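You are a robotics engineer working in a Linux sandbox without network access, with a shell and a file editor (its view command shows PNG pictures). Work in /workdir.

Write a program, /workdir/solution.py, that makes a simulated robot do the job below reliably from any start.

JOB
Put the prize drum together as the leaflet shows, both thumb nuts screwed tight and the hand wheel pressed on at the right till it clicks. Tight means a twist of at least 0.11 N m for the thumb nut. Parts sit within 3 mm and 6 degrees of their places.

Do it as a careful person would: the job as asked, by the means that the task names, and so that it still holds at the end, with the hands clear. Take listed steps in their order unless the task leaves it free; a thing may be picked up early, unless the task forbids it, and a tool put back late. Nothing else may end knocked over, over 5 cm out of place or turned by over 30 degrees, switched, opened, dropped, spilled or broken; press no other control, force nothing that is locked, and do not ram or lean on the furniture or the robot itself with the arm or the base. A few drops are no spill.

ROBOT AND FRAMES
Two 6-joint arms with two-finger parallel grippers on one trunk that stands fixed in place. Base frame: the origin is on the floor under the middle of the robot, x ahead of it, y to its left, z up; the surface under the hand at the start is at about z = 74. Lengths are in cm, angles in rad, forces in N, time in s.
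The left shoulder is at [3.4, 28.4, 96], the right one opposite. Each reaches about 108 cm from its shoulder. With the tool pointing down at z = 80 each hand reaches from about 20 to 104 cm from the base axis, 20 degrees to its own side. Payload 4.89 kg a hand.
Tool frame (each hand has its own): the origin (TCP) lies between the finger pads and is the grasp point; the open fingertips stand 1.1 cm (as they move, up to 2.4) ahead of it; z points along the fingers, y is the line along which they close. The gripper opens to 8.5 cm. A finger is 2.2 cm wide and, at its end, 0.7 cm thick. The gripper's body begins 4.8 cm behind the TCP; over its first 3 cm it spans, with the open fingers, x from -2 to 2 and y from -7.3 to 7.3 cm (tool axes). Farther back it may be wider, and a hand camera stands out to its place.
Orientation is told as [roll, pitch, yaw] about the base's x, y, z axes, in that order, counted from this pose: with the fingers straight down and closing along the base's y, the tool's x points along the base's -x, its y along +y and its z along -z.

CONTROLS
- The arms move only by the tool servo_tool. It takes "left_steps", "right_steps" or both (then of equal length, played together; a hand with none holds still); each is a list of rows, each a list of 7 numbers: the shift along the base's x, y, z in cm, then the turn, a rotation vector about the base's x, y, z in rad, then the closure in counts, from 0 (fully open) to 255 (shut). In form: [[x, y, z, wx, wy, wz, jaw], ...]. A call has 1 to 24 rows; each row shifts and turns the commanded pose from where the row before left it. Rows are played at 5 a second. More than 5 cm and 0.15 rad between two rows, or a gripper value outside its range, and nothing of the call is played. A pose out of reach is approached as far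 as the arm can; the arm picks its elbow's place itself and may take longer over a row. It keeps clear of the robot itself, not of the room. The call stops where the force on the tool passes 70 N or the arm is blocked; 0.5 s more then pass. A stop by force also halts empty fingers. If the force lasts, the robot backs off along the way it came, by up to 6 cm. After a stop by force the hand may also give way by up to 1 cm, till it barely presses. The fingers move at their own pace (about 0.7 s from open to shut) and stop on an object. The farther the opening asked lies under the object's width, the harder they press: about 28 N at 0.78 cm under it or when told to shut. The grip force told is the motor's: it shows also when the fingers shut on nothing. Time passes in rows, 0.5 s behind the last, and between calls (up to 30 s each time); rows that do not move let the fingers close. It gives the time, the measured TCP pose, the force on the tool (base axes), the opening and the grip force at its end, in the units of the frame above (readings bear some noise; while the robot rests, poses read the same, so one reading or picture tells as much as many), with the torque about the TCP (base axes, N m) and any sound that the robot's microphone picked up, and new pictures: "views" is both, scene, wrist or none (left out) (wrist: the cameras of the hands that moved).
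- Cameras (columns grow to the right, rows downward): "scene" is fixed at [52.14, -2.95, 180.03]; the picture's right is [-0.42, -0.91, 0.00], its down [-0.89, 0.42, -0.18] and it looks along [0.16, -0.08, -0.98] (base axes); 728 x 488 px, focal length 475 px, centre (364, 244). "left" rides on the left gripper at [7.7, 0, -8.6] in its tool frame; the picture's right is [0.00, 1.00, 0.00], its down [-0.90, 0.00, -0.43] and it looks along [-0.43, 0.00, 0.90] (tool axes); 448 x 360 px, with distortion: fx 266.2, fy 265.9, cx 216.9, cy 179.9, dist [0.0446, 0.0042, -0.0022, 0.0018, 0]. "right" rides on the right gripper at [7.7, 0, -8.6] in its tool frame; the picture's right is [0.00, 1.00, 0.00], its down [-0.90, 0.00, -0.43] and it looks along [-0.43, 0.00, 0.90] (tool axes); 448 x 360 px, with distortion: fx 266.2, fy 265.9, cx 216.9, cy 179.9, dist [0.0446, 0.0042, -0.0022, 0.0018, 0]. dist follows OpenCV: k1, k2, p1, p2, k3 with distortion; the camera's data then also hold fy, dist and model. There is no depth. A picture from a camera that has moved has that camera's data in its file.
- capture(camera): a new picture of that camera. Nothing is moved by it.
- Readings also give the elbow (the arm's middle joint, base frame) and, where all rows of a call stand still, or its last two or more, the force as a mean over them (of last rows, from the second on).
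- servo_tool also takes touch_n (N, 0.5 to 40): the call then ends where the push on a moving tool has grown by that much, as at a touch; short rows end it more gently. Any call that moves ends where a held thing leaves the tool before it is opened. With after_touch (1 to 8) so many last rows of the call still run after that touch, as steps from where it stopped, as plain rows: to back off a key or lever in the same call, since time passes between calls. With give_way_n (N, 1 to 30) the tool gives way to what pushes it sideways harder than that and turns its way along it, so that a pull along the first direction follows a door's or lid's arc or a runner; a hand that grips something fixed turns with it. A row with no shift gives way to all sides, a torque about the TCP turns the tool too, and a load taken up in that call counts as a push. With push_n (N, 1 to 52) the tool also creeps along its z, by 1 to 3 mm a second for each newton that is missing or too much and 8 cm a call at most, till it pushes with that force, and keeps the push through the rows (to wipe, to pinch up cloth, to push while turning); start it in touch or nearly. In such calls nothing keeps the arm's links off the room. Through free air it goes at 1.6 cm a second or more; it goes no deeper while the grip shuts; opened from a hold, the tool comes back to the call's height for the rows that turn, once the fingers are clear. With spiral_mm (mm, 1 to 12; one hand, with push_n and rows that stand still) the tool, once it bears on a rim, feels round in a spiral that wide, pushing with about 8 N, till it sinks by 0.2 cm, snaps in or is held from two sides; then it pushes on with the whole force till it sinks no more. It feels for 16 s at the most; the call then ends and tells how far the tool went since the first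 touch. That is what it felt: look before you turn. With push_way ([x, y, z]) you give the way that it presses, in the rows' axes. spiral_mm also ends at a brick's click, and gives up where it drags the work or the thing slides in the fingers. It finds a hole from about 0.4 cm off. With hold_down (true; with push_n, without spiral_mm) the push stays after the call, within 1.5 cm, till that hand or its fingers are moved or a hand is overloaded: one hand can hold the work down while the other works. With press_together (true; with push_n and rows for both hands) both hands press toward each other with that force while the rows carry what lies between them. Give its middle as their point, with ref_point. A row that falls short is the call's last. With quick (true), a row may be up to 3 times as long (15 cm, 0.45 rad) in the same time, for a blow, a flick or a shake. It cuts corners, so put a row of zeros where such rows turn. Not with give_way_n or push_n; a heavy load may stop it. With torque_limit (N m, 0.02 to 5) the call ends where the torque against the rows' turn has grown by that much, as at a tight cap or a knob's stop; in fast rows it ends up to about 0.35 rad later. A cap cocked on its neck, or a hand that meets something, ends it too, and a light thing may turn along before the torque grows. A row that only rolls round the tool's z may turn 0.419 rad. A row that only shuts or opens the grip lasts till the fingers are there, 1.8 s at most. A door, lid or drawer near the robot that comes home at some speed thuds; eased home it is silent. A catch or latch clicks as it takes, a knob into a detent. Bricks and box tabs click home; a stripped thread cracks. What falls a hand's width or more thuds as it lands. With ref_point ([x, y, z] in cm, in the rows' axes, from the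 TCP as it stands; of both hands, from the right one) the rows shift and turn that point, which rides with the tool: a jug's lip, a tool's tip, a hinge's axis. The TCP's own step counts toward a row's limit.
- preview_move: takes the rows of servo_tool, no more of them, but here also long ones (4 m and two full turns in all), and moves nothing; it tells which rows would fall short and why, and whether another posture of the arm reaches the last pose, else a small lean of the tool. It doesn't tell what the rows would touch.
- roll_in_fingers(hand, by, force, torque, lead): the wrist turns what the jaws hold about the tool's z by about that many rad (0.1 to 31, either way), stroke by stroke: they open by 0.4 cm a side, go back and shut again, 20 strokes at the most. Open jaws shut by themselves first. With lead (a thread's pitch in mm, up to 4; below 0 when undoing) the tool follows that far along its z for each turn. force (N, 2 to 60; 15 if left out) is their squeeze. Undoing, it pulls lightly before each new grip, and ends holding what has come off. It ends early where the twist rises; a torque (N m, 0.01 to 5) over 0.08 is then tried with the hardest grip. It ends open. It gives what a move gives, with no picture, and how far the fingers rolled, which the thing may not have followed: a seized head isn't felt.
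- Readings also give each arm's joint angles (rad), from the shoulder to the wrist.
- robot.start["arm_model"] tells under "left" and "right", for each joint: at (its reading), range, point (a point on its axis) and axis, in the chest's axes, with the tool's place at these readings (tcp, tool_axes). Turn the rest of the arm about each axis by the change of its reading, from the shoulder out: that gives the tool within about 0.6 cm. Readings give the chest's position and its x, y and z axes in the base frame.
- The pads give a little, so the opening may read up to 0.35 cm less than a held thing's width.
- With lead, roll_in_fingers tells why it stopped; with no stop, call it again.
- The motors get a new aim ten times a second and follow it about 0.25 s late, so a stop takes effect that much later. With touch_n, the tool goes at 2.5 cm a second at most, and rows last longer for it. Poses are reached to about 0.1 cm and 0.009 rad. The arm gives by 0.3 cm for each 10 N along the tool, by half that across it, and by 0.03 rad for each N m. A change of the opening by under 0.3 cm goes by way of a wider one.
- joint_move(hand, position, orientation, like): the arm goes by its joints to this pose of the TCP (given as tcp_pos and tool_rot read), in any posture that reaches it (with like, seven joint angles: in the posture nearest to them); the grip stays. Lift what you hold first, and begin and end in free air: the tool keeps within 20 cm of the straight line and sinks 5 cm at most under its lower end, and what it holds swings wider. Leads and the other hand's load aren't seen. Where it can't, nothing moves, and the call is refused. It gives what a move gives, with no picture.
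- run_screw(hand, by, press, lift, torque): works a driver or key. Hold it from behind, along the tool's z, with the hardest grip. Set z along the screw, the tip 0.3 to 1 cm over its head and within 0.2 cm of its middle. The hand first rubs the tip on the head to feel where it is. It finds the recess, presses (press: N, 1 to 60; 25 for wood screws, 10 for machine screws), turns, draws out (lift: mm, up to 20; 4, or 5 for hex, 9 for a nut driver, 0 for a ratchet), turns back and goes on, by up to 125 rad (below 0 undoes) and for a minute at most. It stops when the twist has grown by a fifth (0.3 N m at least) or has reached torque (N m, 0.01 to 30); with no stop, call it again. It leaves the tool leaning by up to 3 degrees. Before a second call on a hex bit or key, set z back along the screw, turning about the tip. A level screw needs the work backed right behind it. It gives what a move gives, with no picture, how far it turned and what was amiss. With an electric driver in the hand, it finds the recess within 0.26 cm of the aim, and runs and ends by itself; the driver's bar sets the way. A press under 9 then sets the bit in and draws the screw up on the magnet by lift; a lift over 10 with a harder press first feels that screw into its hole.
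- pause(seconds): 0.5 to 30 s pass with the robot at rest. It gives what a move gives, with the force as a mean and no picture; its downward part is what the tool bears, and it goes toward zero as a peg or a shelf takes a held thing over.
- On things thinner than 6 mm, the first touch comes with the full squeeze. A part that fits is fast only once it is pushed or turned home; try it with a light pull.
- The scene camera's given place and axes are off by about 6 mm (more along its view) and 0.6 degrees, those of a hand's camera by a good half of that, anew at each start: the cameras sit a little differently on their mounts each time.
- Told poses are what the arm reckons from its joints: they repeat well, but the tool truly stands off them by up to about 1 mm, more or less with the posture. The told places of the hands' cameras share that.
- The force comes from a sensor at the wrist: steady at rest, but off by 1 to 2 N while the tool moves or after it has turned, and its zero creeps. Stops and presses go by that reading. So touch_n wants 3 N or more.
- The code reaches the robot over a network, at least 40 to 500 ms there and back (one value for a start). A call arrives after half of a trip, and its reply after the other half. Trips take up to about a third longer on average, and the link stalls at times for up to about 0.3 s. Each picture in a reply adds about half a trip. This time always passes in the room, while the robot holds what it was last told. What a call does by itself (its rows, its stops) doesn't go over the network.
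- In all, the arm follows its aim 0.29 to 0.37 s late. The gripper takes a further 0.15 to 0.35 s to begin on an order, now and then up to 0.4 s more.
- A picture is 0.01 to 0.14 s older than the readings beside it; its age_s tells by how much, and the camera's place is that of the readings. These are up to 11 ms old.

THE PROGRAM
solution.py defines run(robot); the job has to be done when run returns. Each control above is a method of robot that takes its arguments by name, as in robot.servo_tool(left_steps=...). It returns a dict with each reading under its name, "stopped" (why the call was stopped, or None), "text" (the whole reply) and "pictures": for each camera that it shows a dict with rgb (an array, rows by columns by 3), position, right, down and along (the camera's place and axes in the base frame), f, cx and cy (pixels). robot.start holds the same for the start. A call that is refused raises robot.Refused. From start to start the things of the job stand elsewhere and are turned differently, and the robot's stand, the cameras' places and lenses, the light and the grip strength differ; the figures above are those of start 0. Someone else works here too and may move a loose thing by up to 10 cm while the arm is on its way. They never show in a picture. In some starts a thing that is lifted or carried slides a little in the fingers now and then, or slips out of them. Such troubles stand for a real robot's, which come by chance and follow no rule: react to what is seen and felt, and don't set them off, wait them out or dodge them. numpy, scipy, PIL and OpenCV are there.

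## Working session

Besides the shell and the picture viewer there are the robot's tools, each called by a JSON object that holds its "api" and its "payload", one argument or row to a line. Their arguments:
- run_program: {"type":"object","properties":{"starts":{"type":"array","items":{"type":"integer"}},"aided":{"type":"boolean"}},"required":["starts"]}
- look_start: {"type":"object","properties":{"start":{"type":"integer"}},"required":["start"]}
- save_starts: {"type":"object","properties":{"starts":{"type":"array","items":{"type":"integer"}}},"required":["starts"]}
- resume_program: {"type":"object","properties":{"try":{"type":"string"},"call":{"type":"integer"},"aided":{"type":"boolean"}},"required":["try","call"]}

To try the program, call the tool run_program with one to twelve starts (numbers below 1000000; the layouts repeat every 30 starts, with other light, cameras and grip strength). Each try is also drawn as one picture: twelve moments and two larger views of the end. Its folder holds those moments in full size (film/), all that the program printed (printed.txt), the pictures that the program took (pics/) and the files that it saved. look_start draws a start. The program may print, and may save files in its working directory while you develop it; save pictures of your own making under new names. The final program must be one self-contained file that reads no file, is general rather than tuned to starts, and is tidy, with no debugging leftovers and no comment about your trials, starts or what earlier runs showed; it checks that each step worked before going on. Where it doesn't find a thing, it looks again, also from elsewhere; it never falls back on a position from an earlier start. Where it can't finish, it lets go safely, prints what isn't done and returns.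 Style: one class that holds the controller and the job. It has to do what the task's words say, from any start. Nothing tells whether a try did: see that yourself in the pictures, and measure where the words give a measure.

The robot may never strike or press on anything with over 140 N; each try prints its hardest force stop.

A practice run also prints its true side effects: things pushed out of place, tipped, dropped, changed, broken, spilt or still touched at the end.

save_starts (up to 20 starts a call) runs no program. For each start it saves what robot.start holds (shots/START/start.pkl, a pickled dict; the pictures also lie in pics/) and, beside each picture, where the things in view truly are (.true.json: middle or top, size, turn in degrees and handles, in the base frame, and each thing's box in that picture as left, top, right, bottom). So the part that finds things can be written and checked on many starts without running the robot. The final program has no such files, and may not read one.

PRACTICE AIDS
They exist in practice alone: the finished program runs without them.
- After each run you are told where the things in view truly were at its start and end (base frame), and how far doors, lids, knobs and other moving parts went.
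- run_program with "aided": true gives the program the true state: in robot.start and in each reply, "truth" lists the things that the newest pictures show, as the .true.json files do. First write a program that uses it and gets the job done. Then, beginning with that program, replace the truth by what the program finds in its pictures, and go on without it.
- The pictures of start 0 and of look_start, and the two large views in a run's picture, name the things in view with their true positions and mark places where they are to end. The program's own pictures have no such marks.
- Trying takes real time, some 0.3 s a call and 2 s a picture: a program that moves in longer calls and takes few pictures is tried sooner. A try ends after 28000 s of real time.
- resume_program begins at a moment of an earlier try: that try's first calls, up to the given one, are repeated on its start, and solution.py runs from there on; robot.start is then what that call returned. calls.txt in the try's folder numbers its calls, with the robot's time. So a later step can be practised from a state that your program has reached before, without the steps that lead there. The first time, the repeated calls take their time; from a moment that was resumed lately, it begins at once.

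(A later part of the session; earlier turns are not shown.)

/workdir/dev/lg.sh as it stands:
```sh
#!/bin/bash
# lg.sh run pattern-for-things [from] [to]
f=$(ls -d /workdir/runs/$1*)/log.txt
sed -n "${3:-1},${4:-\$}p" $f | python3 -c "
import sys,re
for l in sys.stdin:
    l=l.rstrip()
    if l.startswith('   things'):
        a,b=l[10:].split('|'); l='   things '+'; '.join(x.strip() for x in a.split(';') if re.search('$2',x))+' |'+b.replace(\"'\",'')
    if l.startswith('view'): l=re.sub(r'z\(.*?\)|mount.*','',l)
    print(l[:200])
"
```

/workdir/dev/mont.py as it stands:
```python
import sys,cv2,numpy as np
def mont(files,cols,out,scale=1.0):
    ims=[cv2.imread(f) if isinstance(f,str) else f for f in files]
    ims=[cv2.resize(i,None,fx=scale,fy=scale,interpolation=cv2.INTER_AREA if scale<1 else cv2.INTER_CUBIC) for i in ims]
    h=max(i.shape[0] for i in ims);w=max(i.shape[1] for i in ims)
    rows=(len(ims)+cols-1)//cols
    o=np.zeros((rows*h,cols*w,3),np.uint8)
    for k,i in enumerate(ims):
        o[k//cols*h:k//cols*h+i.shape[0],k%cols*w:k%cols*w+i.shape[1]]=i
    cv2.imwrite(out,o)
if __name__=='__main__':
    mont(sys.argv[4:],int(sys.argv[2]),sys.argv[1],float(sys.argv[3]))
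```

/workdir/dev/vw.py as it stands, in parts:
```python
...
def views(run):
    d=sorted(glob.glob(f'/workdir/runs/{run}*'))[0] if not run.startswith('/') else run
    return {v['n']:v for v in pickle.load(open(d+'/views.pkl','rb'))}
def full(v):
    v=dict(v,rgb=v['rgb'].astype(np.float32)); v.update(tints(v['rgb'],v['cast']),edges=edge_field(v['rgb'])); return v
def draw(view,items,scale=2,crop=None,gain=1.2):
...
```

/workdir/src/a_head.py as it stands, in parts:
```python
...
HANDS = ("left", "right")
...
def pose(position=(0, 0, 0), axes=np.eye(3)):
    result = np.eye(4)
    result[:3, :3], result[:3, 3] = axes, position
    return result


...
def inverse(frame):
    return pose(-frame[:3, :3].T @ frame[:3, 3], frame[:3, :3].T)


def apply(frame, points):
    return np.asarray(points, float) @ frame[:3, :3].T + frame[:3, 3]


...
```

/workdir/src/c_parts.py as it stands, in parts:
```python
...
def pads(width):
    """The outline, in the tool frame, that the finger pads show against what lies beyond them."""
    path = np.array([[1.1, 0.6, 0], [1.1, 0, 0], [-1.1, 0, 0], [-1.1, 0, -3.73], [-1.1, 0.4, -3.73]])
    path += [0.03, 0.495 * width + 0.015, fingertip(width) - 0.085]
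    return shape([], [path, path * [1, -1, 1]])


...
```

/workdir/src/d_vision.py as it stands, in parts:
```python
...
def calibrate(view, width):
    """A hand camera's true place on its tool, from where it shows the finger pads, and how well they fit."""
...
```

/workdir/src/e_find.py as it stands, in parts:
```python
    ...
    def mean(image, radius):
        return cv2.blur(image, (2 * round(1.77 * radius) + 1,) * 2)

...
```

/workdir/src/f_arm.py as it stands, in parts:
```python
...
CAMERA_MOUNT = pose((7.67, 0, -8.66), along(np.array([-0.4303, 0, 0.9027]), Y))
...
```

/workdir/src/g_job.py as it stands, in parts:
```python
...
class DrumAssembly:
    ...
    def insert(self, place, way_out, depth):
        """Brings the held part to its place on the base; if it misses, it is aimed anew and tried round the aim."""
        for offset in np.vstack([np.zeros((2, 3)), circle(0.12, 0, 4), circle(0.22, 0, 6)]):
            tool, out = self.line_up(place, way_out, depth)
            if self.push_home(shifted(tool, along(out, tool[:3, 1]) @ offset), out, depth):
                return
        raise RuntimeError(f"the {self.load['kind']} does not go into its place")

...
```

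```bash
cd /workdir; n=$(grep -n '=== mount post' runs/025_start130/log.txt | head -1 | cut -d: -f1); dev/lg.sh 025_start130 post $n
```

```text
=== mount post c113 t291 cpu 105
  plan post 1.3 right 1.6 (74.95 14.43 84.10)z(0.02 0.26 -0.97)y-94
  plan post 1.0 right 2.2 (65.98 14.97 84.10)z(-0.00 0.00 -1.00)y177
view 17 right c118 t300 (65.98 14.92 91.12)y177 
   things post(75.0 14.4 80.8) r0 y-3 m1.07 s0.91; post(66.0 14.9 80.8) r0 y-4 m0.71 s0.85 | missing []
  plan post 0.8 right 1.6 (74.94 14.36 84.06)z(0.01 0.25 -0.97)y-93
  plan post 0.2 right 2.2 (65.98 14.94 84.07)z(0.00 -0.00 -1.00)y176
    c123 r 5 (65.96 15.07 84.02) F(0.1 0.4 0.2) w 3.79
    c131 r  (75.85 -0.04 90.92) F(0.0 1.4 1.2) w 0.0 stopped in row 11 (right hand): the held thing left the tool
!! call c131 the post is no longer between the fingers
view 18 scene c140 t338
     rejected foreseen post (65.8 11.5 80.8) r0 m-0.02 s0.27
   things post(70.1 1.2 75.1) r90 y-12 m0.97 s0.88; post(75.0 11.9 80.8) r0 y171 m0.71 s0.88 | missing []
view 19 right c145 t365 (74.48 -46.39 101.58)y180 
   things  | missing []
view 20 right c150 t386 (74.08 -19.28 101.54)y135
   things post(69.6 3.3 75.1) r90 y-10 m0.89 s0.74 | missing []
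view 21 left c159 t416 (71.31 17.69 101.46)y-165 
   things post(69.7 3.2 75.1) r90 y-11 m1.22 s0.90; post(74.9 14.5 80.8) r0 y-3 m0.66 s0.84 | missing []
view 22 right c168 t436 (80.38 -19.38 98.23)y105
   refind base (72.30 -17.56 73.89)z(-0.00 -0.00 1.00)y-15 moved (-0.01 0.07 -0.00) (0.0 0.0 -0.0) m1.42 s0.93 L290
   refind sits (79.39 -16.15 74.72)z(0.00 0.01 1.00)y-15 moved (-0.28 0.21 0.02) (-0.5 0.2 -0.7) m0.31 s0.50 L98
     rejected foreseen post (79.4 -16.1 80.7) r0 m0.31 s0.50
  sits post False
=== mount post c168 t436 cpu 156
  plan post 5.7 right 1.6 (68.93 -1.07 76.45)z(0.13 0.70 -0.71)y79
  plan post 1.3 right 1.6 (74.94 14.43 84.09)z(0.01 0.26 -0.97)y-93
view 23 right c174 t448 (74.80 12.54 90.89)y-93
   things post(75.0 14.5 80.8) r0 y176 m1.03 s0.92 | missing []
  plan post 5.5 right 1.6 (69.01 -0.69 76.75)z(0.09 0.49 -0.87)y-101
  plan post 0.5 right 1.6 (75.00 14.42 84.06)z(0.02 0.26 -0.97)y-94
    c179 r 5 (74.96 14.35 84.01) F(-0.2 -0.3 0.5) w 3.21
    c185 r  (80.14 -12.83 90.77) F(-1.0 0.7 1.0) w 0.0 stopped in row 15 (right hand): the held thing left the tool
!! call c185 the post is no longer between the fingers
view 24 scene c196 t485
     rejected foreseen post (76.2 11.0 80.8) r0 m0.12 s0.28
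     rejected foreseen post (67.4 11.6 80.8) r0 m0.02 s0.24
     rejected  post (82.1 -9.2 74.8) r90 m0.84 s0.58
     rejected  post (82.0 -10.2 74.8) r90 m0.80 s0.67
   things post(70.1 1.2 75.1) r90 y-12 m0.97 s0.90 | missing [post]
view 25 right c201 t513 (74.48 -46.36 101.61)y-180
   things  | missing [post]
view 26 right c206 t533 (74.05 -19.29 101.43)y135
     rejected  post (81.9 -7.2 74.8) r90 m0.86 s0.55
     rejected  post (81.9 -7.2 74.8) r90 m0.86 s0.55
     rejected  post (81.7 -9.1 74.8) r90 m0.75 s0.51
     rejected  post (81.7 -9.1 74.8) r90 m0.75 s0.51
   things post(69.7 3.3 75.1) r90 y-10 m0.91 s0.74 | missing [post]
view 27 left c215 t561 (71.36 17.69 101.60)y-165 
     rejected foreseen post (74.3 15.6 80.8) r0 m0.27 s0.20
     rejected foreseen post (66.0 15.3 80.8) r0 m0.29 s0.42
   things post(69.8 3.2 75.1) r90 y-11 m1.21 s0.88 | missing [post]
view 28 right c224 t589 (80.41 -19.40 98.18)y105
   refind base (72.28 -17.60 73.88)z(-0.00 -0.00 1.00)y-15 moved (-0.08 0.03 0.03) (0.0 0.0 0.0) m1.36 s0.92 L289
   refind sits (79.39 -16.13 74.73)z(0.00 0.00 1.00)y-15 moved (-0.27 0.24 0.03) (-0.1 0.2 -0.6) m0.30 s0.43 L99
     rejected foreseen post (79.4 -16.1 80.7) r0 m0.30 s0.43
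  sits post False
=== mount post c224 t589 cpu 213
  plan post 5.7 right 1.6 (68.96 -1.07 76.45)z(0.13 0.70 -0.71)y79
view 29 right c229 t598 (67.96 -5.91 81.39)y78
     rejected foreseen post (69.8 3.2 75.1) r90 m1.05 s0.70
     rejected  post (69.8 3.2 75.1) r90 m1.04 s0.69
   things  | missing [post]
!! approach c229 the post is not where it was
view 30 scene c235 t620
     rejected foreseen post (65.5 11.8 80.8) r0 m-0.03 s0.23
     rejected foreseen post (76.2 12.1 80.8) r0 m0.13 s0.31
     rejected  post (82.1 -9.3 74.8) r90 m0.84 s0.58
     rejected  post (82.1 -10.4 74.8) r90 m0.76 s0.62
   things post(70.1 1.2 75.1) r90 y-12 m0.97 s0.91 | missing [post]
view 31 right c240 t647 (74.56 -46.36 101.58)y179
   things  | missing [post]
view 32 right c245 t667 (74.14 -19.27 101.47)y135
     rejected  post (81.9 -7.1 74.8) r90 m0.88 s0.59
     rejected  post (81.9 -7.1 74.8) r90 m0.88 s0.59
     rejected  post (81.8 -9.2 74.8) r90 m0.76 s0.52
     rejected  post (81.8 -9.2 74.8) r90 m0.76 s0.52
   things post(69.6 3.3 75.1) r90 y-9 m0.93 s0.75 | missing [post]
view 33 left c254 t696 (71.38 17.64 101.48)y-165 
     rejected foreseen post (74.3 15.6 80.8) r0 m0.26 s0.23
     rejected foreseen post (66.0 15.4 80.8) r0 m0.27 s0.45
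   things post(69.7 3.3 75.1) r90 y-11 m1.21 s0.88 | missing [post]
view 34 right c263 t725 (80.48 -19.41 98.25)y105
   refind base (72.27 -17.54 73.90)z(-0.00 -0.00 1.00)y-15 moved (-0.09 0.09 0.03) (0.0 0.1 -0.1) m1.37 s0.89 L289
   refind sits (79.49 -16.12 74.74)z(-0.01 0.00 1.00)y-15 moved (-0.21 0.23 0.02) (-0.2 -0.3 -0.5) m0.30 s0.46 L98
     rejected foreseen post (79.5 -16.1 80.7) r0 m0.30 s0.46
  sits post False
=== mount post c263 t725 cpu 281
view 35 right c265 t729 (70.32 1.04 102.63)y105
     rejected foreseen post (74.8 13.0 80.8) r0 m0.20 s0.23
     rejected foreseen post (66.5 14.7 80.8) r0 m0.15 s0.23
     rejected  post (81.9 -7.0 74.8) r90 m0.72 s0.58
     rejected  post (81.8 -8.3 74.8) r90 m0.74 s0.60
   things post(69.6 3.2 75.1) r90 y-10 m1.30 s0.99 | missing [post]
view 36 right c271 t751 (55.55 -62.19 101.58)y105
   things  | missing [post]
view 37 right c276 t759 (55.52 -37.17 101.66)y105
   things  | missing [post]
view 38 right c281 t776 (55.59 -12.21 101.51)y105
     rejected  post (82.5 -7.0 74.8) r90 m0.71 s0.49
     rejected  post (82.5 -7.0 74.8) r90 m0.71 s0.49
   things post(69.9 3.2 75.1) r90 y-13 m1.08 s0.80 | missing [post]
view 39 left c290 t800 (57.33 14.94 101.51)y180 
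     rejected foreseen post (67.2 15.7 80.8) r0 m0.28 s0.16
     rejected foreseen post (74.5 13.3 80.8) r0 m0.08 s0.17
   things  | missing [post]
view 40 left c295 t815 (57.29 34.96 101.52)y180 
     rejected  post (57.6 58.1 75.1) r90 m0.80 s0.62
   things  | missing [post]
view 41 right c301 t832 (80.10 -60.05 101.21)y180
   things  | missing [post]
view 42 right c306 t844 (80.17 -35.05 101.19)y-180
   things  | missing [post]
view 43 right c311 t865 (84.39 -12.18 101.60)y75
     rejected  post (81.4 -6.8 74.8) r90 m0.83 s0.61
     rejected  post (80.9 -8.9 74.8) r90 m0.74 s0.60
     rejected  post (71.0 -8.9 77.9) r90 m0.73 s0.52
   things post(69.3 3.4 75.1) r90 y-6 m1.04 s0.87 | missing [post]
view 44 left c321 t895 (80.26 16.24 101.19)y165 
     rejected foreseen post (74.6 15.1 80.8) r0 m0.26 s0.35
     rejected  post (69.5 2.2 75.1) r90 m1.11 s0.77
     rejected  post (69.9 4.4 75.1) r90 m1.08 s0.81
   things post(69.7 3.2 75.1) r90 y-9 m1.21 s0.89 | missing [post]
view 45 left c326 t913 (80.28 36.31 101.23)y165 
   things  | missing [post]
  plan post 6.5 right 1.6 (69.03 -0.65 76.76)z(0.08 0.49 -0.87)y-99
view 46 right c336 t938 (68.45 -4.10 82.78)y-99
     rejected foreseen post (69.8 3.3 75.1) r90 m0.90 s0.67
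   things  | missing [post]
!! approach c336 the post is not where it was
end cpu 381
```

View /workdir/runs/025_start130/film.png

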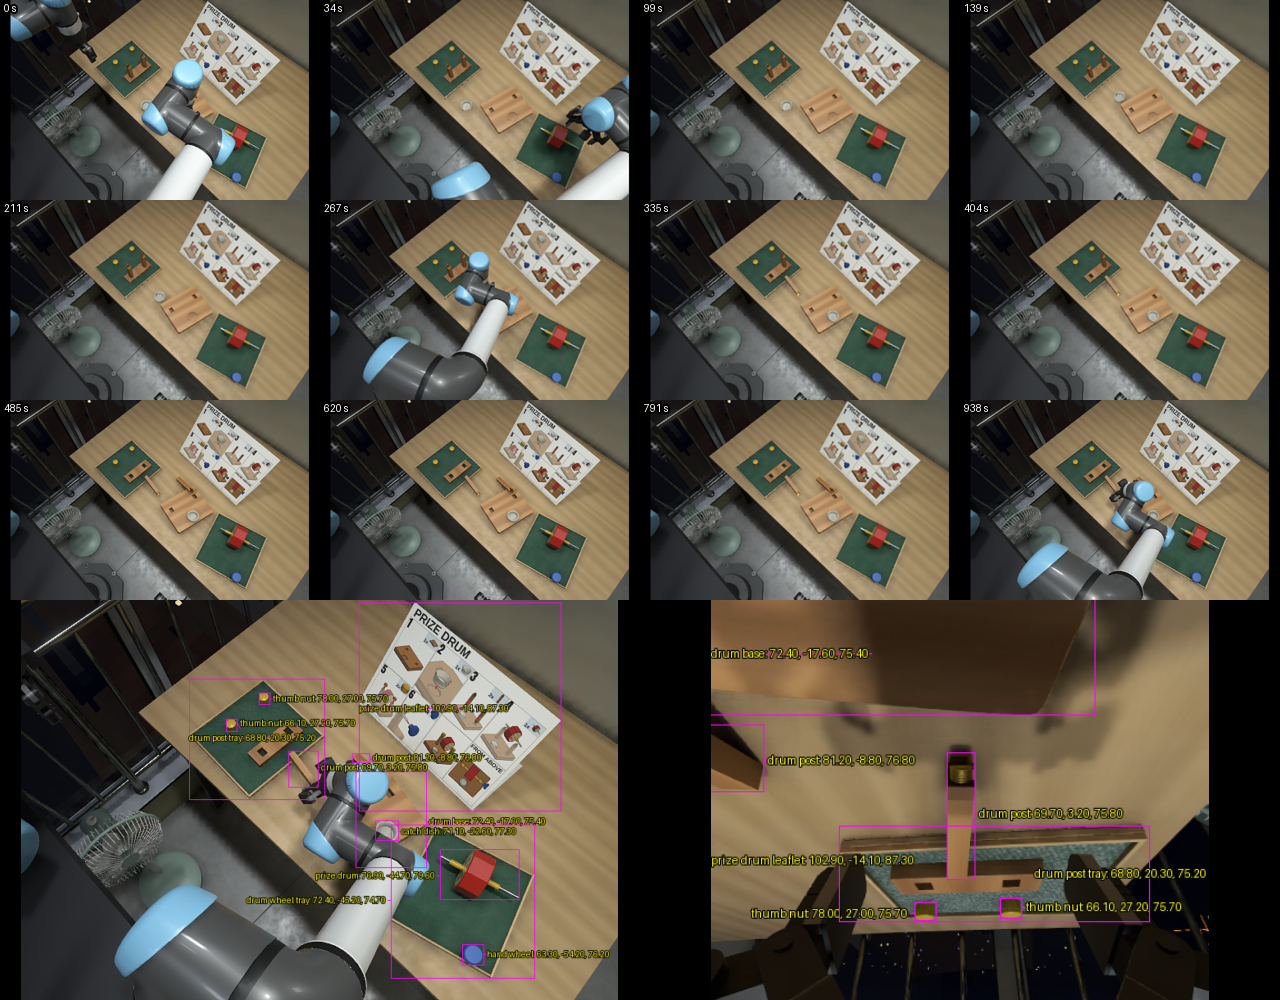

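```bash
cd /workdir; for s in 120 121 125 129 131; do echo "== $s"; f=runs/025_start$s/log.txt; for n in $(grep -n '!!' $f | cut -d: -f1); do k=$(sed -n ${n}p $f | grep -o 'dish\|nut\|wheel' | head -1); dev/lg.sh 025_start$s $k $((n-5)) $((n+8)) | grep -v 'rejected\|^view\|things  |' | cut -c1-150; echo; done; done
```

```text
== 120
=== mount dish c28 t90 cpu 51
  plan dish 1.5 left 5.4 (68.77 21.98 78.25)z(0.07 -0.25 -0.97)y105
!! approach c34 the dish is not where it was
   things dish(68.9 21.6 75.9) r0 y0 m1.45 s1.00 | missing []

  plan dish 1.2 left 5.4 (69.74 22.03 77.82)z(-0.00 -0.00 -1.00)y-180
   things dish(69.6 22.0 76.0) r0 y-0 m1.75 s1.00 | missing []
  plan dish 0.8 left 5.4 (69.63 22.00 77.88)z(0.00 0.00 -1.00)y180
    c146 l 5 (69.64 21.98 77.88) F(-0.3 0.2 0.3) w 7.04
!! reach_for c147 the fingers missed the dish
   things dish(67.6 12.0 75.9) r0 y-0 m1.58 s1.00 | missing []

== 121
  plan dish 0.8 right 5.4 (70.18 7.10 77.48)z(-0.00 -0.00 -1.00)y-150
   things dish(70.2 7.2 75.1) r0 y0 m1.68 s0.93 | missing []
  plan dish 0.5 right 5.4 (70.21 7.15 77.53)z(0.00 0.00 -1.00)y-150
    c43 r 5 (70.22 7.09 77.51) F(0.3 0.2 -0.1) w 7.0
!! reach_for c47 the fingers missed the dish
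   things dish(77.7 8.0 75.1) r0 y-0 m1.28 s0.84 | missing [post, nut]

== 125
   things nut(76.3 17.0 75.7) r0 y-0 m1.52 s0.88 | missing []
  plan nut 0.6 left 2.7 (76.28 17.02 77.79)z(0.00 0.00 -1.00)y-150
  plan nut 1.0 left 2.7 (63.60 29.83 77.76)z(0.00 0.00 -1.00)y-120
    c166 l 5 (76.22 16.94 78.57) F(-0.3 0.5 1.4) w 4.32 stopped in row 18 (left hand): touch
!! reach_for c166 the fingers met something on their way to the nut
   things nut(75.6 17.0 75.7) r0 y-0 m1.40 s0.85; nut(62.8 29.8 75.7) r0 y0 m1.38 s0.85 | missing []
   things nut(76.3 16.8 75.7) r0 y0 m1.41 s0.97 | missing []
   things nut(63.6 29.8 75.7) r0 y-0 m1.46 s0.74; nut(76.3 16.9 75.7) r0 y-0 m1.42 s0.77 | missing []

== 129
  plan dish 1.0 left 5.4 (61.01 24.52 78.33)z(-0.00 0.00 -1.00)y180
   things dish(61.1 24.5 76.0) r0 y0 m1.72 s1.00 | missing []
  plan dish 0.5 left 5.4 (61.07 24.46 78.36)z(0.00 -0.00 -1.00)y-180
    c32 l 5 (61.06 24.48 78.71) F(0.3 0.3 0.5) w 7.05 stopped in row 18 (left hand): touch
!! reach_for c32 the fingers met something on their way to the dish
   things dish(60.7 17.9 75.9) r0 y-0 m1.57 s1.00 | missing []

  plan nut 1.9 left 2.7 (76.26 19.17 77.68)z(0.22 0.13 -0.97)y-150
   things nut(76.9 19.7 75.7) r0 y-0 m1.51 s0.91 | missing []
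  plan nut 1.0 left 2.7 (76.43 19.46 77.71)z(0.23 0.13 -0.97)y-150
    c247 l 5 (76.23 19.28 78.76) F(-0.4 0.2 -0.3) w 4.35 stopped in row 18 (left hand): touch
!! reach_for c247 the fingers met something on their way to the nut
   things nut(75.8 19.0 75.7) r0 y-0 m1.37 s0.92 | missing []
   things nut(76.9 19.6 75.7) r0 y0 m1.40 s0.72 | missing []

== 131
  plan nut 3.0 left 2.7 (58.82 21.83 77.79)z(-0.00 -0.50 -0.87)y90
   things nut(58.8 20.5 75.7) r0 y-0 m1.22 s0.66 | missing []
  plan nut 3.7 left 2.7 (58.78 21.70 77.78)z(0.00 -0.50 -0.87)y90
    c229 l 5 (58.78 21.77 77.75) F(-0.7 -0.5 -0.2) w 4.32
!! reach_for c231 the fingers missed the nut
   things nut(68.3 27.5 75.7) r0 y-0 m1.20 s1.00 | missing []
   things nut(66.1 27.2 75.7) r0 y-0 m1.38 s0.73 | missing []
```

```bash
cd /workdir; f=runs/025_start126/log.txt; n=$(grep -n '=== mount post' $f | sed -n 2p | cut -d: -f1); dev/lg.sh 025_start126 post $n $((n+45)) | cut -c1-160; grep -n '!!\|push\|===' $f | cut -c1-150
```

```text
=== mount post c90 t212 cpu 65
view 15 left c95 t220 (64.08 14.60 108.28)y150 
   things post(60.6 17.4 80.8) r0 y81 m0.54 s0.59 | missing []
  plan post 0.9 right 1.6 (60.56 17.42 84.10)z(0.00 0.00 -1.00)y171
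view 16 right c105 t243 (60.53 17.43 91.07)y171 
   things post(61.7 15.8 80.8) r0 y-11 m0.51 s0.61 | missing []
  plan post 0.2 right 2.2 (61.74 15.85 84.08)z(-0.00 -0.00 -1.00)y169
view 17 right c110 t250 (61.71 15.87 91.05)y169 
   things post(61.6 15.9 80.7) r0 y169 m0.52 s0.71 | missing []
  plan post 0.2 right 2.2 (61.61 15.86 84.04)z(0.00 -0.00 -1.00)y169
    c114 r 5 (61.61 15.91 83.98) F(-0.1 1.2 -0.1) w 3.81
view 18 right c125 t274 (73.20 -19.02 87.60)y142
   refind load (73.58 -19.26 77.83)z(-0.01 0.00 1.00)y142 moved (0.01 0.41 0.52) (-0.1 0.1 -0.1) m0.91 s0.70 L274
   refind base (67.22 -10.96 73.93)z(-0.00 0.00 1.00)y141 moved (-0.42 -0.04 -0.02) (0.0 0.0 -0.9) m1.02 s0.53 L211
    c129 r 12 (70.38 -17.31 86.00) F(-0.2 0.5 -0.4) w 2.21 stopped in row 22 (right hand): touch
    c130 r 12 (70.40 -17.30 86.00) F(0.6 0.5 0.5) w 2.21 stopped in row 9 (right hand): touch
  push post False (70.38 -17.32 84.52)z(-0.00 -0.01 -1.00)y141 err (-0.00 0.12 3.05)
view 19 right c138 t294 (72.39 -18.89 88.00)y141
   refind load (72.63 -19.08 78.24)z(0.00 -0.00 1.00)y141 moved (-0.00 -0.01 -0.01) (0.2 -0.0 -0.1) m0.89 s0.73 L275
   refind base (67.19 -10.95 73.97)z(0.00 0.00 1.00)y141 moved (-0.03 0.01 -0.03) (-0.0 0.1 -0.1) m1.00 s0.53 L226
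    c142 r 12 (70.41 -17.36 85.99) F(-1.1 0.2 1.4) w 2.21 stopped in row 22 (right hand): touch
    c143 r 12 (70.39 -17.33 85.99) F(0.6 -0.1 -0.3) w 2.21 stopped in row 9 (right hand): touch
  push post False (70.39 -17.33 84.53)z(-0.01 -0.01 -1.00)y141 err (0.09 0.01 2.98)
view 20 right c151 t313 (72.30 -18.88 87.99)y141
   refind load (72.55 -19.08 78.25)z(-0.00 0.00 1.00)y142 moved (0.00 -0.02 -0.02) (-0.1 -0.0 -0.1) m0.85 s0.74 L276
   refind base (67.20 -10.92 73.96)z(0.00 0.00 1.00)y141 moved (0.01 0.03 -0.04) (-0.0 0.1 -0.0) m1.00 s0.50 L228
    c155 r 12 (70.41 -17.22 85.97) F(0.4 0.7 0.8) w 2.21 stopped in row 22 (right hand): touch
    c156 r 12 (70.43 -17.21 85.97) F(0.2 0.1 0.2) w 2.21 stopped in row 9 (right hand): touch
  push post False (70.40 -17.19 84.50)z(-0.01 -0.01 -1.00)y141 err (-0.01 -0.02 3.00)
view 21 right c164 t332 (72.37 -18.87 88.08)y141
   refind load (72.58 -19.04 78.35)z(0.00 -0.00 1.00)y141 moved (0.00 -0.01 -0.01) (-0.0 -0.0 -0.1) m0.85 s0.74 L277
   refind base (67.20 -10.95 73.97)z(0.00 0.00 1.00)y141 moved (-0.00 -0.03 -0.03) (-0.0 0.0 0.1) m1.01 s0.51 L225
    c168 r 12 (70.35 -17.40 86.00) F(0.1 0.5 0.0) w 2.21 stopped in row 22 (right hand): touch
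    c169 r 12 (70.34 -17.38 86.00) F(0.9 0.1 1.0) w 2.21 stopped in row 9 (right hand): touch
  push post False (70.31 -17.36 84.49)z(-0.01 -0.00 -1.00)y141 err (0.09 -0.05 3.00)
view 22 right c177 t352 (72.35 -18.98 88.03)y141
   refind load (72.62 -19.14 78.30)z(-0.00 -0.00 1.00)y142 moved (-0.00 0.01 0.01) (0.1 0.1 -0.1) m0.86 s0.75 L276
   refind base (67.20 -10.96 73.98)z(0.00 0.00 1.00)y141 moved (-0.00 -0.01 -0.02) (-0.0 0.0 -0.0) m0.99 s0.58 L225
    c181 r 12 (70.46 -17.54 85.99) F(0.1 -0.1 1.7) w 2.21 stopped in row 22 (right hand): touch
    c182 r 12 (70.45 -17.52 85.99) F(0.0 -0.3 0.0) w 2.21 stopped in row 9 (right hand): touch
  push post False (70.43 -17.47 84.51)z(-0.01 -0.01 -1.00)y141 err (-0.04 -0.05 2.98)
view 23 right c190 t371 (72.34 -18.95 88.03)y141
   refind load (72.57 -19.19 78.29)z(0.00 0.00 1.00)y141 moved (-0.00 0.01 0.01) (0.1 -0.0 -0.1) m0.88 s0.75 L276
   refind base (67.18 -10.96 73.98)z(0.00 -0.00 1.00)y141 moved (-0.02 0.00 -0.02) (0.0 0.0 -0.1) m1.00 s0.52 L222
    c194 r 12 (70.60 -17.35 85.98) F(-0.1 -0.7 0.7) w 2.21 stopped in row 22 (right hand): touch
    c195 r 12 (70.61 -17.34 85.98) F(0.7 0.8 0.8) w 2.21 stopped in row 9 (right hand): touch
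21:=== mount dish c22 t84 cpu 49
32:  push dish False (70.95 -6.92 79.48)z(0.00 -0.00 -1.00)y172 err (-0.10 0.15 1.64)
37:  push dish True (70.72 -6.74 79.76)z(0.01 0.00 -1.00)y172 err (0.04 -0.06 0.03)
42:=== mount post c59 t149 cpu 52
56:  push post True (60.25 -9.08 84.11)z(0.00 -0.00 -1.00)y142 err (0.04 -0.08 -0.03)
61:=== mount post c90 t212 cpu 65
77:  push post False (70.38 -17.32 84.52)z(-0.00 -0.01 -1.00)y141 err (-0.00 0.12 3.05)
83:  push post False (70.39 -17.33 84.53)z(-0.01 -0.01 -1.00)y141 err (0.09 0.01 2.98)
89:  push post False (70.40 -17.19 84.50)z(-0.01 -0.01 -1.00)y141 err (-0.01 -0.02 3.00)
95:  push post False (70.31 -17.36 84.49)z(-0.01 -0.00 -1.00)y141 err (0.09 -0.05 3.00)
101:  push post False (70.43 -17.47 84.51)z(-0.01 -0.01 -1.00)y141 err (-0.04 -0.05 2.98)
107:  push post False (70.49 -17.34 84.51)z(-0.01 -0.01 -1.00)y141 err (0.18 0.01 3.08)
113:  push post False (70.45 -17.14 84.51)z(-0.00 -0.01 -1.00)y141 err (0.07 0.03 2.94)
119:  push post False (70.19 -17.19 84.65)z(-0.00 -0.01 -1.00)y141 err (0.16 -0.02 2.95)
125:  push post False (70.18 -17.42 84.67)z(-0.00 -0.01 -1.00)y141 err (0.02 -0.04 3.01)
131:  push post False (70.39 -17.58 84.66)z(-0.00 -0.01 -1.00)y141 err (0.05 -0.04 3.03)
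137:  push post False (70.55 -17.50 84.66)z(-0.00 -0.01 -1.00)y141 err (0.05 0.01 3.00)
144:  push post False (70.63 -17.27 84.66)z(-0.01 -0.01 -1.00)y141 err (0.11 0.13 2.96)
145:!! insert c273 the post does not go into its place
164:=== mount post c317 t604 cpu 103
175:  push post True (70.46 -17.67 84.65)z(-0.00 -0.01 -1.00)y-128 err (0.14 0.09 -0.58)
180:=== mount drum c349 t663 cpu 108
191:  push drum True (65.50 -13.29 88.56)z(-0.01 -0.00 -1.00)y52 err (0.09 0.03 -0.25)
196:=== mount nut c380 t721 cpu 113
204:!! reach_for c398 the fingers missed the nut
218:=== mount nut c430 t813 cpu 123
230:  push nut True (60.17 -9.14 89.41)z(-0.00 0.02 -1.00)y142 err (0.06 -0.04 0.07)
246:=== mount nut c484 t978 cpu 126
256:  push nut True (70.48 -17.39 89.41)z(0.23 -0.10 -0.97)y157 err (0.07 -0.04 0.03)
272:=== mount wheel c543 t1152 cpu 128
284:  push wheel True (56.04 -5.70 85.91)z(0.55 -0.43 -0.71)y142 err (0.94 -0.77 0.10)
```

```bash
cd /workdir; python dev/vw.py 025_start126 17,18,19,14 1.6; dev/lg.sh 025_start126 base 1 60 | grep -v rejected | cut -c1-170
```

```text
18 in hand [-0.24 -0.01  3.1 ] tilt 0 foot [78.4, 90.7]
19 in hand [-0.24  0.07  3.  ] tilt 0 foot [78.8, 91.1]
view 1 left c0 t0 (54.47 33.65 101.44)y-180 
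view 2 right c0 t0 (54.52 -12.79 100.63)y-180 
view 3 scene c0 t0
   things  | missing [tray, base, rack, post, drum, dish, wheel, nut]
view 4 scene c6 t10
   things base(67.5 -10.7 74.0) r0 y142 m1.25 s0.99 | missing []
view 5 right c11 t32 (66.81 -43.51 101.57)y180 
   things  | missing []
view 6 right c16 t54 (69.79 -11.21 101.58)y165 
   things base(67.2 -10.7 73.7) r0 y142 m1.15 s0.82 | missing []
view 7 left c22 t84 (67.84 21.17 101.53)y-180 
   things  | missing []
=== mount dish c22 t84 cpu 49
  plan dish 1.0 left 5.4 (56.52 22.49 78.32)z(-0.00 0.00 -1.00)y-180
view 8 left c25 t93 (56.53 22.51 85.34)y-180 
   things  | missing []
  plan dish 0.5 left 5.4 (56.44 22.53 78.34)z(0.00 -0.00 -1.00)y-180
    c28 l 5 (56.41 22.56 78.33) F(-0.5 0.3 0.5) w 7.04
view 9 left c40 t118 (72.90 -6.92 81.40)y172
   refind load (72.85 -6.94 77.83)z(0.01 0.01 1.00)y-8 moved (0.01 0.02 0.06) (0.1 -0.0 -0.0) m1.26 s0.95 L123
   refind base (67.71 -11.02 73.72)z(-0.00 0.00 1.00)y142 moved (0.50 -0.28 0.07) (-0.0 -0.1 -0.3) m0.82 s0.56 L161
    c44 l 12 (70.79 -6.84 79.78) F(-2.8 1.6 1.6) w 5.38 stopped in row 16 (left hand): touch
    c45 l 12 (70.81 -6.85 79.80) F(-2.8 1.7 1.0) w 5.38 stopped in row 7 (left hand): touch
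  push dish False (70.95 -6.92 79.48)z(0.00 -0.00 -1.00)y172 err (-0.10 0.15 1.64)
view 10 left c51 t136 (73.43 -7.28 81.86)y172
   refind load (73.39 -7.28 78.29)z(0.01 -0.00 1.00)y-8 moved (-0.00 0.01 0.01) (0.4 -0.0 0.0) m1.24 s0.95 L123
   refind base (67.55 -10.87 73.99)z(-0.00 -0.00 1.00)y143 moved (-0.16 0.15 -0.01) (0.0 -0.0 0.8) m1.04 s0.88 L167
    c55 l 12 (70.76 -6.80 79.79) F(0.2 -0.1 1.7) w 5.38 stopped in row 22 (left hand): touch
  push dish True (70.72 -6.74 79.76)z(0.01 0.00 -1.00)y172 err (0.04 -0.06 0.03)
view 11 left c59 t149 (70.70 -6.85 86.70)y173 
   refind base (67.57 -10.89 73.99)z(-0.00 0.00 1.00)y143 moved (0.02 -0.02 -0.01) (-0.0 -0.1 0.1) m1.38 s0.94 L233
   refind sits (70.75 -6.82 76.23)z(-0.00 0.00 1.00)y143 moved (-0.06 0.02 0.03) (0.2 0.1 0.0) m1.69 s1.00 L72
  sits dish True
=== mount post c59 t149 cpu 52
  plan post 0.5 left 2.2 (62.09 15.80 84.09)z(0.00 -0.00 -1.00)y170
  plan post 0.4 left 2.2 (70.93 14.21 84.10)z(0.00 0.00 -1.00)y171
view 12 left c64 t157 (70.88 14.23 91.16)y172 
   things  | missing [post]
  plan post 0.2 left 2.2 (70.91 14.17 84.10)z(-0.00 -0.00 -1.00)y170
    c69 l 5 (70.95 14.20 84.08) F(0.0 0.4 0.7) w 3.87
view 13 left c79 t191 (62.40 -10.68 87.55)y143
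   refind load (62.44 -10.69 78.26)z(-0.00 -0.00 1.00)y143 moved (0.01 0.05 0.02) (0.1 0.1 -0.0) m0.88 s0.82 L276
   refind base (67.52 -10.89 74.03)z(-0.00 0.00 1.00)y142 moved (-0.05 0.00 0.03) (-0.0 -0.1 -0.3) m1.25 s0.82 L311
    c83 l 12 (60.27 -9.16 84.75) F(0.1 -0.3 0.0) w 2.21
    c84 l 12 (60.29 -9.16 84.08) F(0.4 0.3 0.3) w 2.21 stopped in row 17 (left hand): touch
  push post True (60.25 -9.08 84.11)z(0.00 -0.00 -1.00)y142 err (0.04 -0.08 -0.03)
view 14 left c90 t212 (60.23 -9.09 91.08)y142 
   refind base (67.56 -10.92 73.97)z(-0.00 -0.00 1.00)y143 moved (0.05 -0.03 -0.03) (0.0 -0.0 0.1) m1.40 s0.87 L346
   refind sits (60.34 -9.18 74.72)z(0.00 -0.00 1.00)y142 moved (-0.02 0.02 -0.05) (-0.0 -0.1 -0.2) m0.79 s0.88 L183
  sits post True
```

View /workdir/v/m.png

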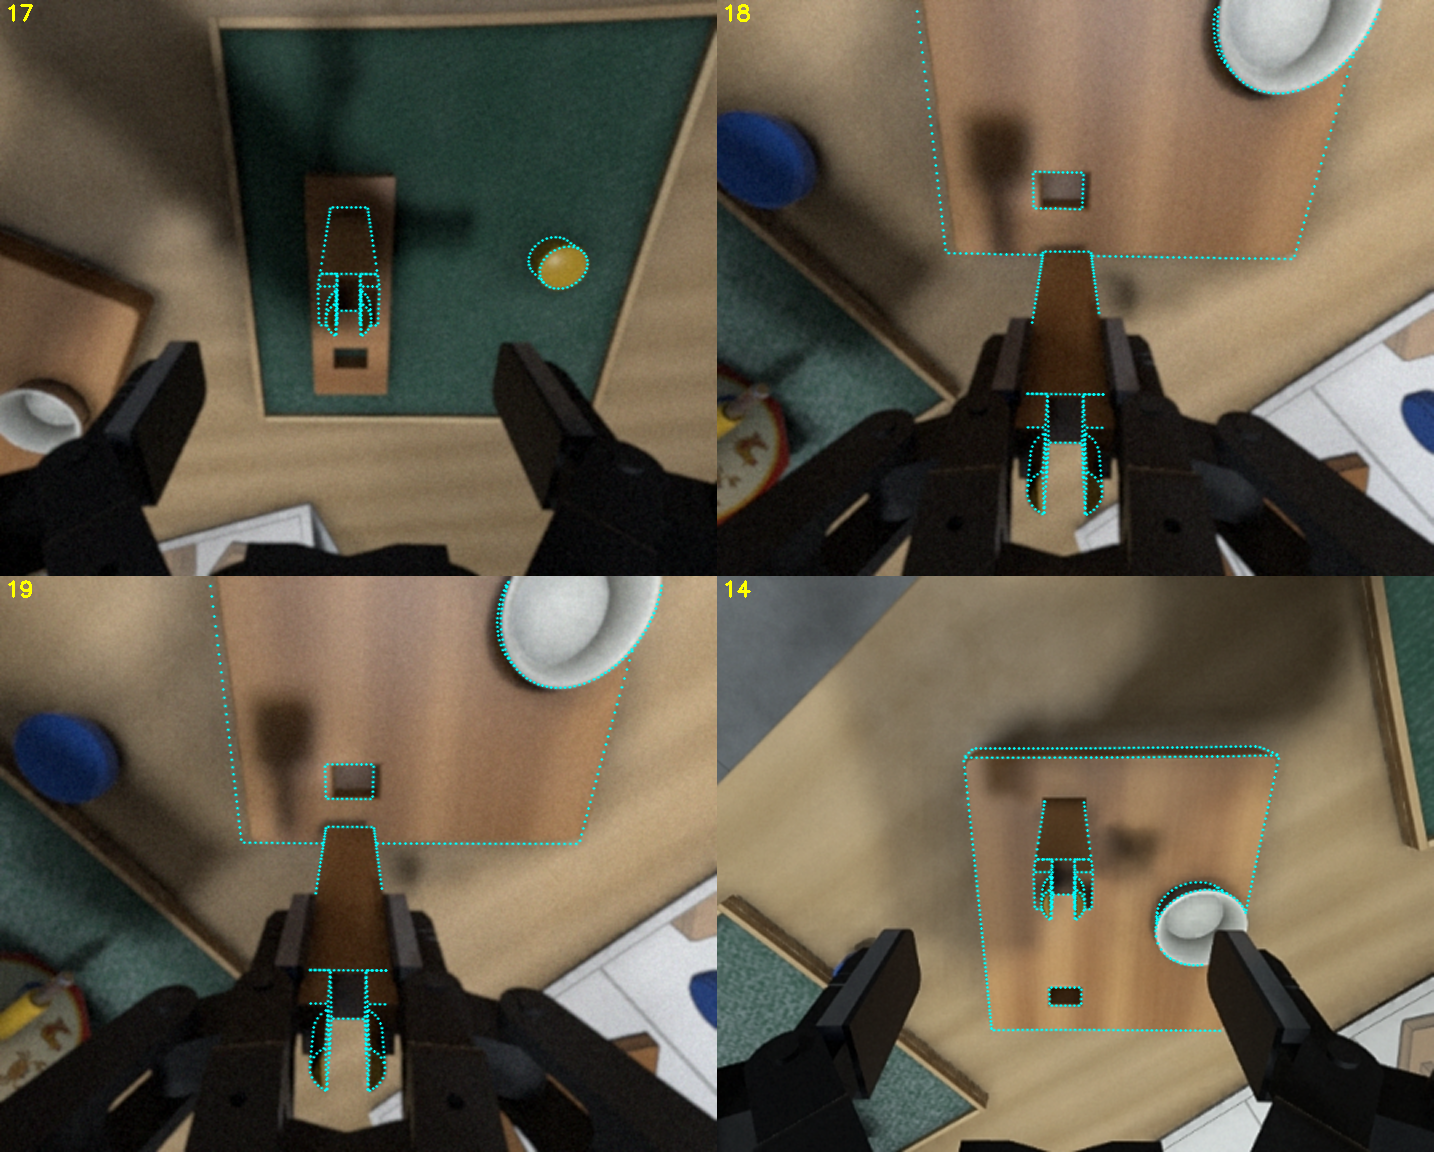

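```bash
cd /workdir; grep 'right.*mount' runs/025_start126/log.txt | sed 's/t[0-9]* (.*mount/ mount/'; cat > /tmp/c.py <<'EOF'
import sys; sys.path.insert(0,'/workdir/dev')
from vw import *
V=views('025_start126')
ims=[]
for n in (16,17):
    v=full(V[n]); print(n,(inverse(v['tool'])@v['camera'])[:3,3], v['focal'],v['centre'])
    im=draw(dict(v,screens=[]),[(pads(8.52),v['tool'])],4,gain=2.2); ims.append(im[780:1400])
mont(ims,1,'/workdir/v/m.png',1)
EOF
python /tmp/c.py
```

```text
view 2 right c0  mount(7.37 -0.02 -8.73)0.75
view 5 right c11  mount(7.37 -0.03 -8.71)0.73
view 6 right c16  mount(7.37 -0.02 -8.80)0.69
view 16 right c105  mount(7.37 -0.03 -8.72)0.73
view 17 right c110  mount(7.37 -0.02 -8.73)0.75
view 31 right c297  mount(7.35 -0.02 -8.68)0.78
view 32 right c302  mount(7.36 -0.01 -8.90)0.61
view 34 right c317  mount(7.36 -0.03 -8.82)0.69
view 35 right c322  mount(7.36 -0.01 -8.87)0.66
view 37 right c349  mount(7.38 -0.02 -8.76)0.73
view 38 right c351  mount(7.39 -0.02 -9.09)0.73
16 [ 7.37 -0.03 -8.72] [266.2 265.9] [216.9 179.9]
17 [ 7.37 -0.02 -8.73] [266.2 265.9] [216.9 179.9]
```

View /workdir/v/m.png

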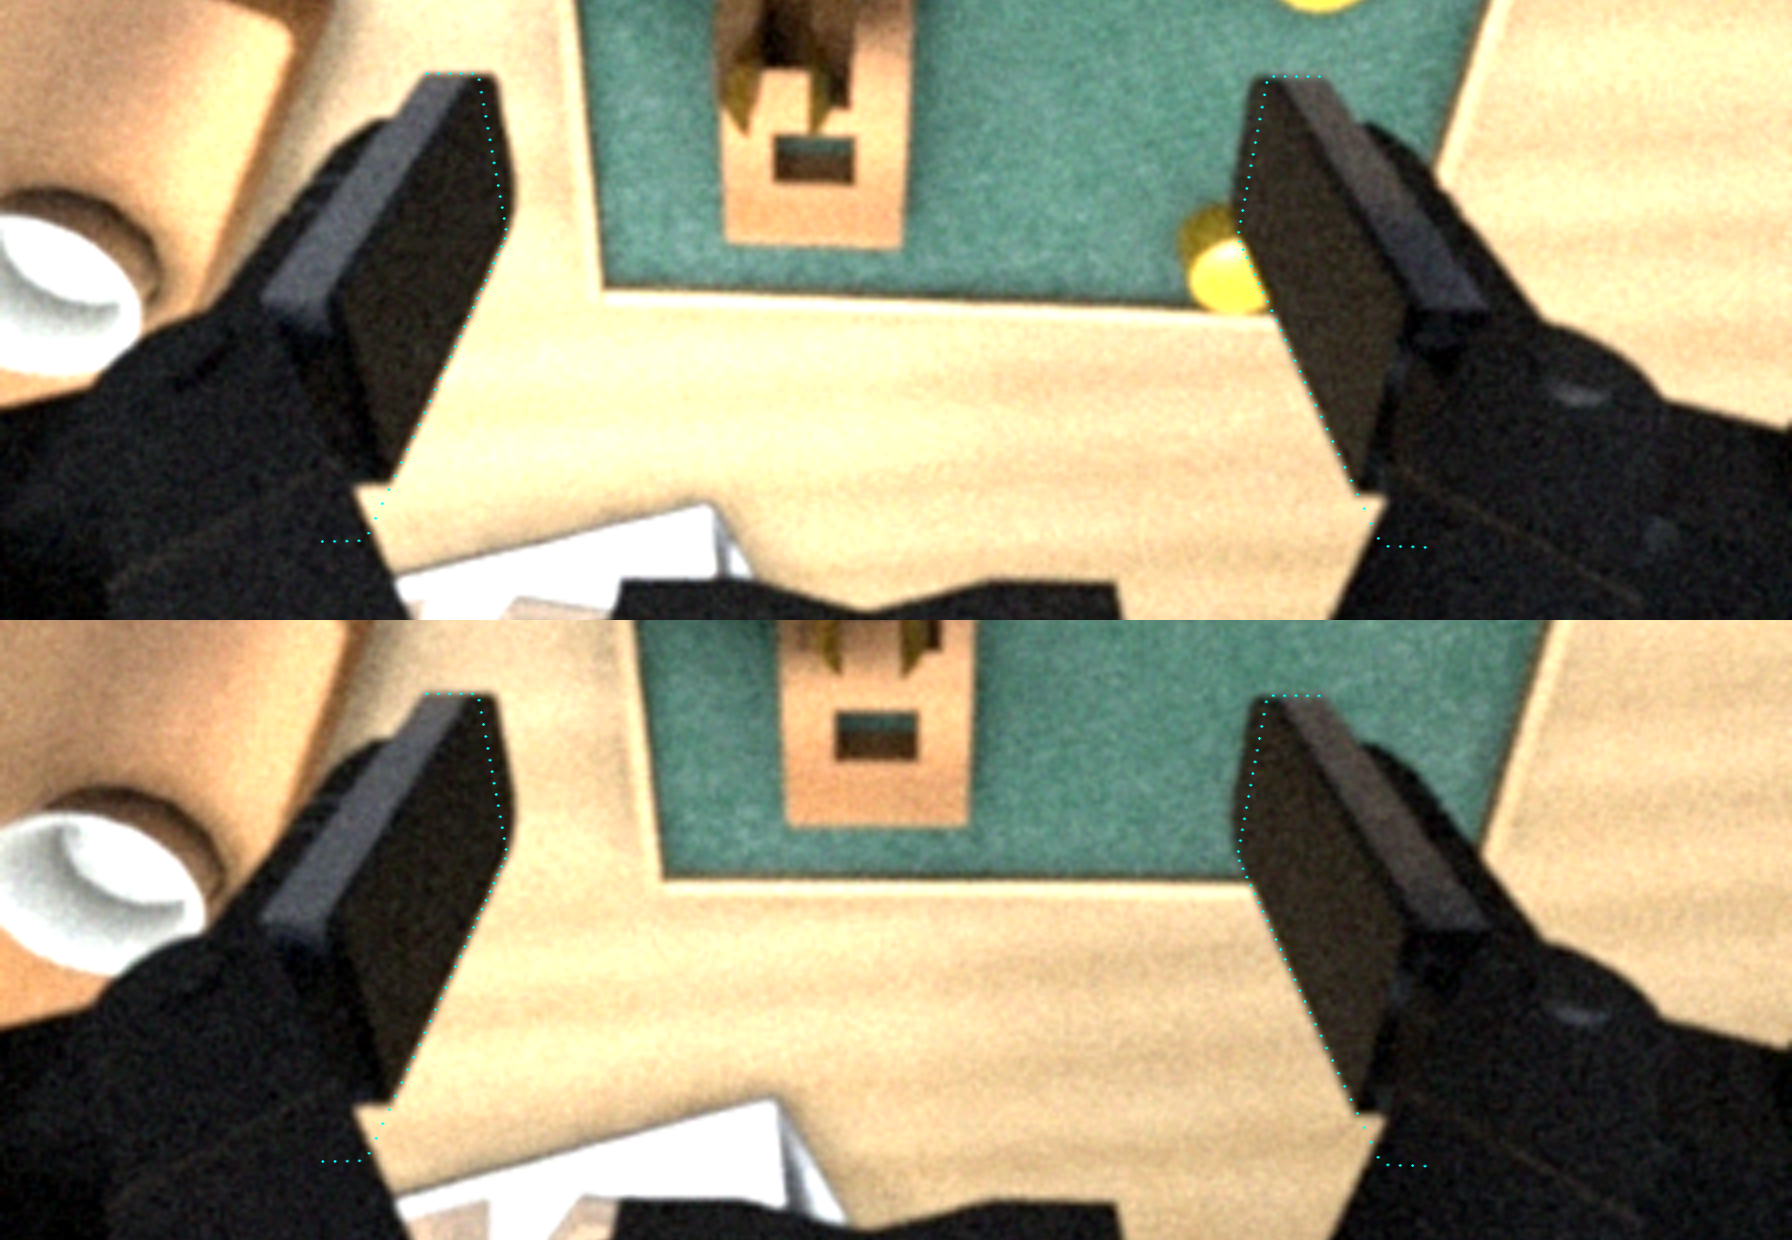

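```bash
cd /workdir; cat > /tmp/c.py <<'EOF'
import sys; sys.path.insert(0,'/workdir/dev')
from vw import *
V=views('025_start126')
ims=[]
for n in (2,5,16,17):
    v=full(V[n]); v['screens']=[]; res=[]
    for dz in np.arange(-3,3.1,0.5):
        w=dict(v,camera=v['tool']@CAMERA_MOUNT@pose(dz*Z))
        m,s=calibrate(w,8.52); res.append((round(s,2),(inverse(CAMERA_MOUNT)@m)[:3,3].round(2),m))
    res.sort(key=lambda r:-r[0]); print(n,[r[:2] for r in res[:8]])
    im=draw(dict(v,camera=v['tool']@res[0][2]),[(pads(8.52),v['tool'])],3,gain=2.2); ims.append(im[580:1080])
mont(ims[2:],1,'/workdir/v/m.png',1)
import re
M=[]
for f in glob.glob('/workdir/runs/0{18,22,25}_*/log.txt'.replace('{18,22,25}','[12][258]')):
    for h in HANDS:
        e=[[float(x) for x in (m.group(1)+' '+m.group(2)).split()] for m in re.finditer(h+r'.*mount\((.*)\)(.*)',open(f).read())]
        if len(e)>2: e=np.array(e); M.append([*apply(inverse(CAMERA_MOUNT),np.median(e[:,:3],0)),np.median(e[:,3]),e[:,:3].std(0).max(),int(f.split('start')[1].split('/')[0])])
M=np.array(M); print(len(M),M.mean(0),M.std(0),M.min(0),M.max(0)); print(M[M[:,3].argsort()[:8]]); print(M[np.abs(M[:,2]).argsort()[-6:]])
EOF
python /tmp/c.py
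```

```text
2 [(np.float64(0.8), array([-0.04,  0.49, -0.33])), (np.float64(0.8), array([-0.03,  0.49, -0.33])), (np.float64(0.8), array([-0.04,  0.49, -0.33])), (np.float64(0.77), array([-0.03,  0.3 ,  0.05])), (np.float64(0.77), array([-0.03,  0.3 ,  0.05])), (np.float64(0.74), array([-0.01, -0.11,  0.91])), (np.float64(0.73), array([-0.01, -0.02,  0.71])), (np.float64(0.7), array([-0.02, -0.19,  1.08]))]
5 [(np.float64(0.79), array([-0.04,  0.5 , -0.34])), (np.float64(0.78), array([-0.04,  0.5 , -0.34])), (np.float64(0.78), array([-0.04,  0.5 , -0.34])), (np.float64(0.75), array([-0.03,  0.3 ,  0.04])), (np.float64(0.71), array([-0.03,  0.29,  0.08])), (np.float64(0.63), array([-0.01, -0.  ,  0.69])), (np.float64(0.63), array([-0.02, -0.06,  0.81])), (np.float64(0.59), array([-0.01, -0.23,  1.16]))]
16 [(np.float64(0.83), array([-0.03,  0.5 , -0.33])), (np.float64(0.83), array([-0.03,  0.5 , -0.33])), (np.float64(0.82), array([-0.03,  0.5 , -0.33])), (np.float64(0.76), array([-0.03,  0.3 ,  0.06])), (np.float64(0.72), array([-0.02,  0.3 ,  0.07])), (np.float64(0.7), array([-0.01,  0.04,  0.61])), (np.float64(0.67), array([-0.56,  0.03, -1.91])), (np.float64(0.67), array([-0.01, -0.09,  0.88]))]
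17 [(np.float64(0.81), array([-0.03,  0.49, -0.33])), (np.float64(0.81), array([-0.03,  0.49, -0.34])), (np.float64(0.78), array([-0.03,  0.5 , -0.35])), (np.float64(0.77), array([-0.02,  0.31,  0.04])), (np.float64(0.76), array([-0.02,  0.31,  0.02])), (np.float64(0.71), array([-0.01, -0.07,  0.82])), (np.float64(0.69), array([-0.01, -0.07,  0.82])), (np.float64(0.69), array([-0.01, -0.25,  1.21]))]
65 [ -0.03   0.06   0.03   0.83   0.05 104.83] [ 0.22  0.23  0.39  0.02  0.09 27.45] [-0.56 -0.39 -0.71  0.73  0.    1.  ] [  0.44   0.56   0.96   0.85   0.43 131.  ]
[[ -0.02   0.31   0.04   0.73   0.11 126.  ]
 [ -0.21  -0.06   0.66   0.78   0.43 120.  ]
 [  0.02   0.01   0.38   0.8    0.07  73.  ]
 [  0.21   0.18  -0.58   0.8    0.04 114.  ]
 [ -0.07  -0.31  -0.29   0.8    0.02 113.  ]
 [  0.34  -0.02   0.3    0.8    0.28 124.  ]
 [ -0.18   0.51  -0.22   0.8    0.06 112.  ]
 [  0.06   0.15  -0.49   0.8    0.08 131.  ]]
[[ -0.07  -0.06  -0.6    0.84   0.02 128.  ]
 [ -0.13   0.42  -0.6    0.82   0.07 116.  ]
 [ -0.21  -0.06   0.66   0.78   0.43 120.  ]
 [  0.14   0.09  -0.71   0.82   0.01 120.  ]
 [ -0.26   0.08   0.75   0.84   0.   119.  ]
 [ -0.05  -0.13   0.96   0.82   0.01  77.  ]]
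```

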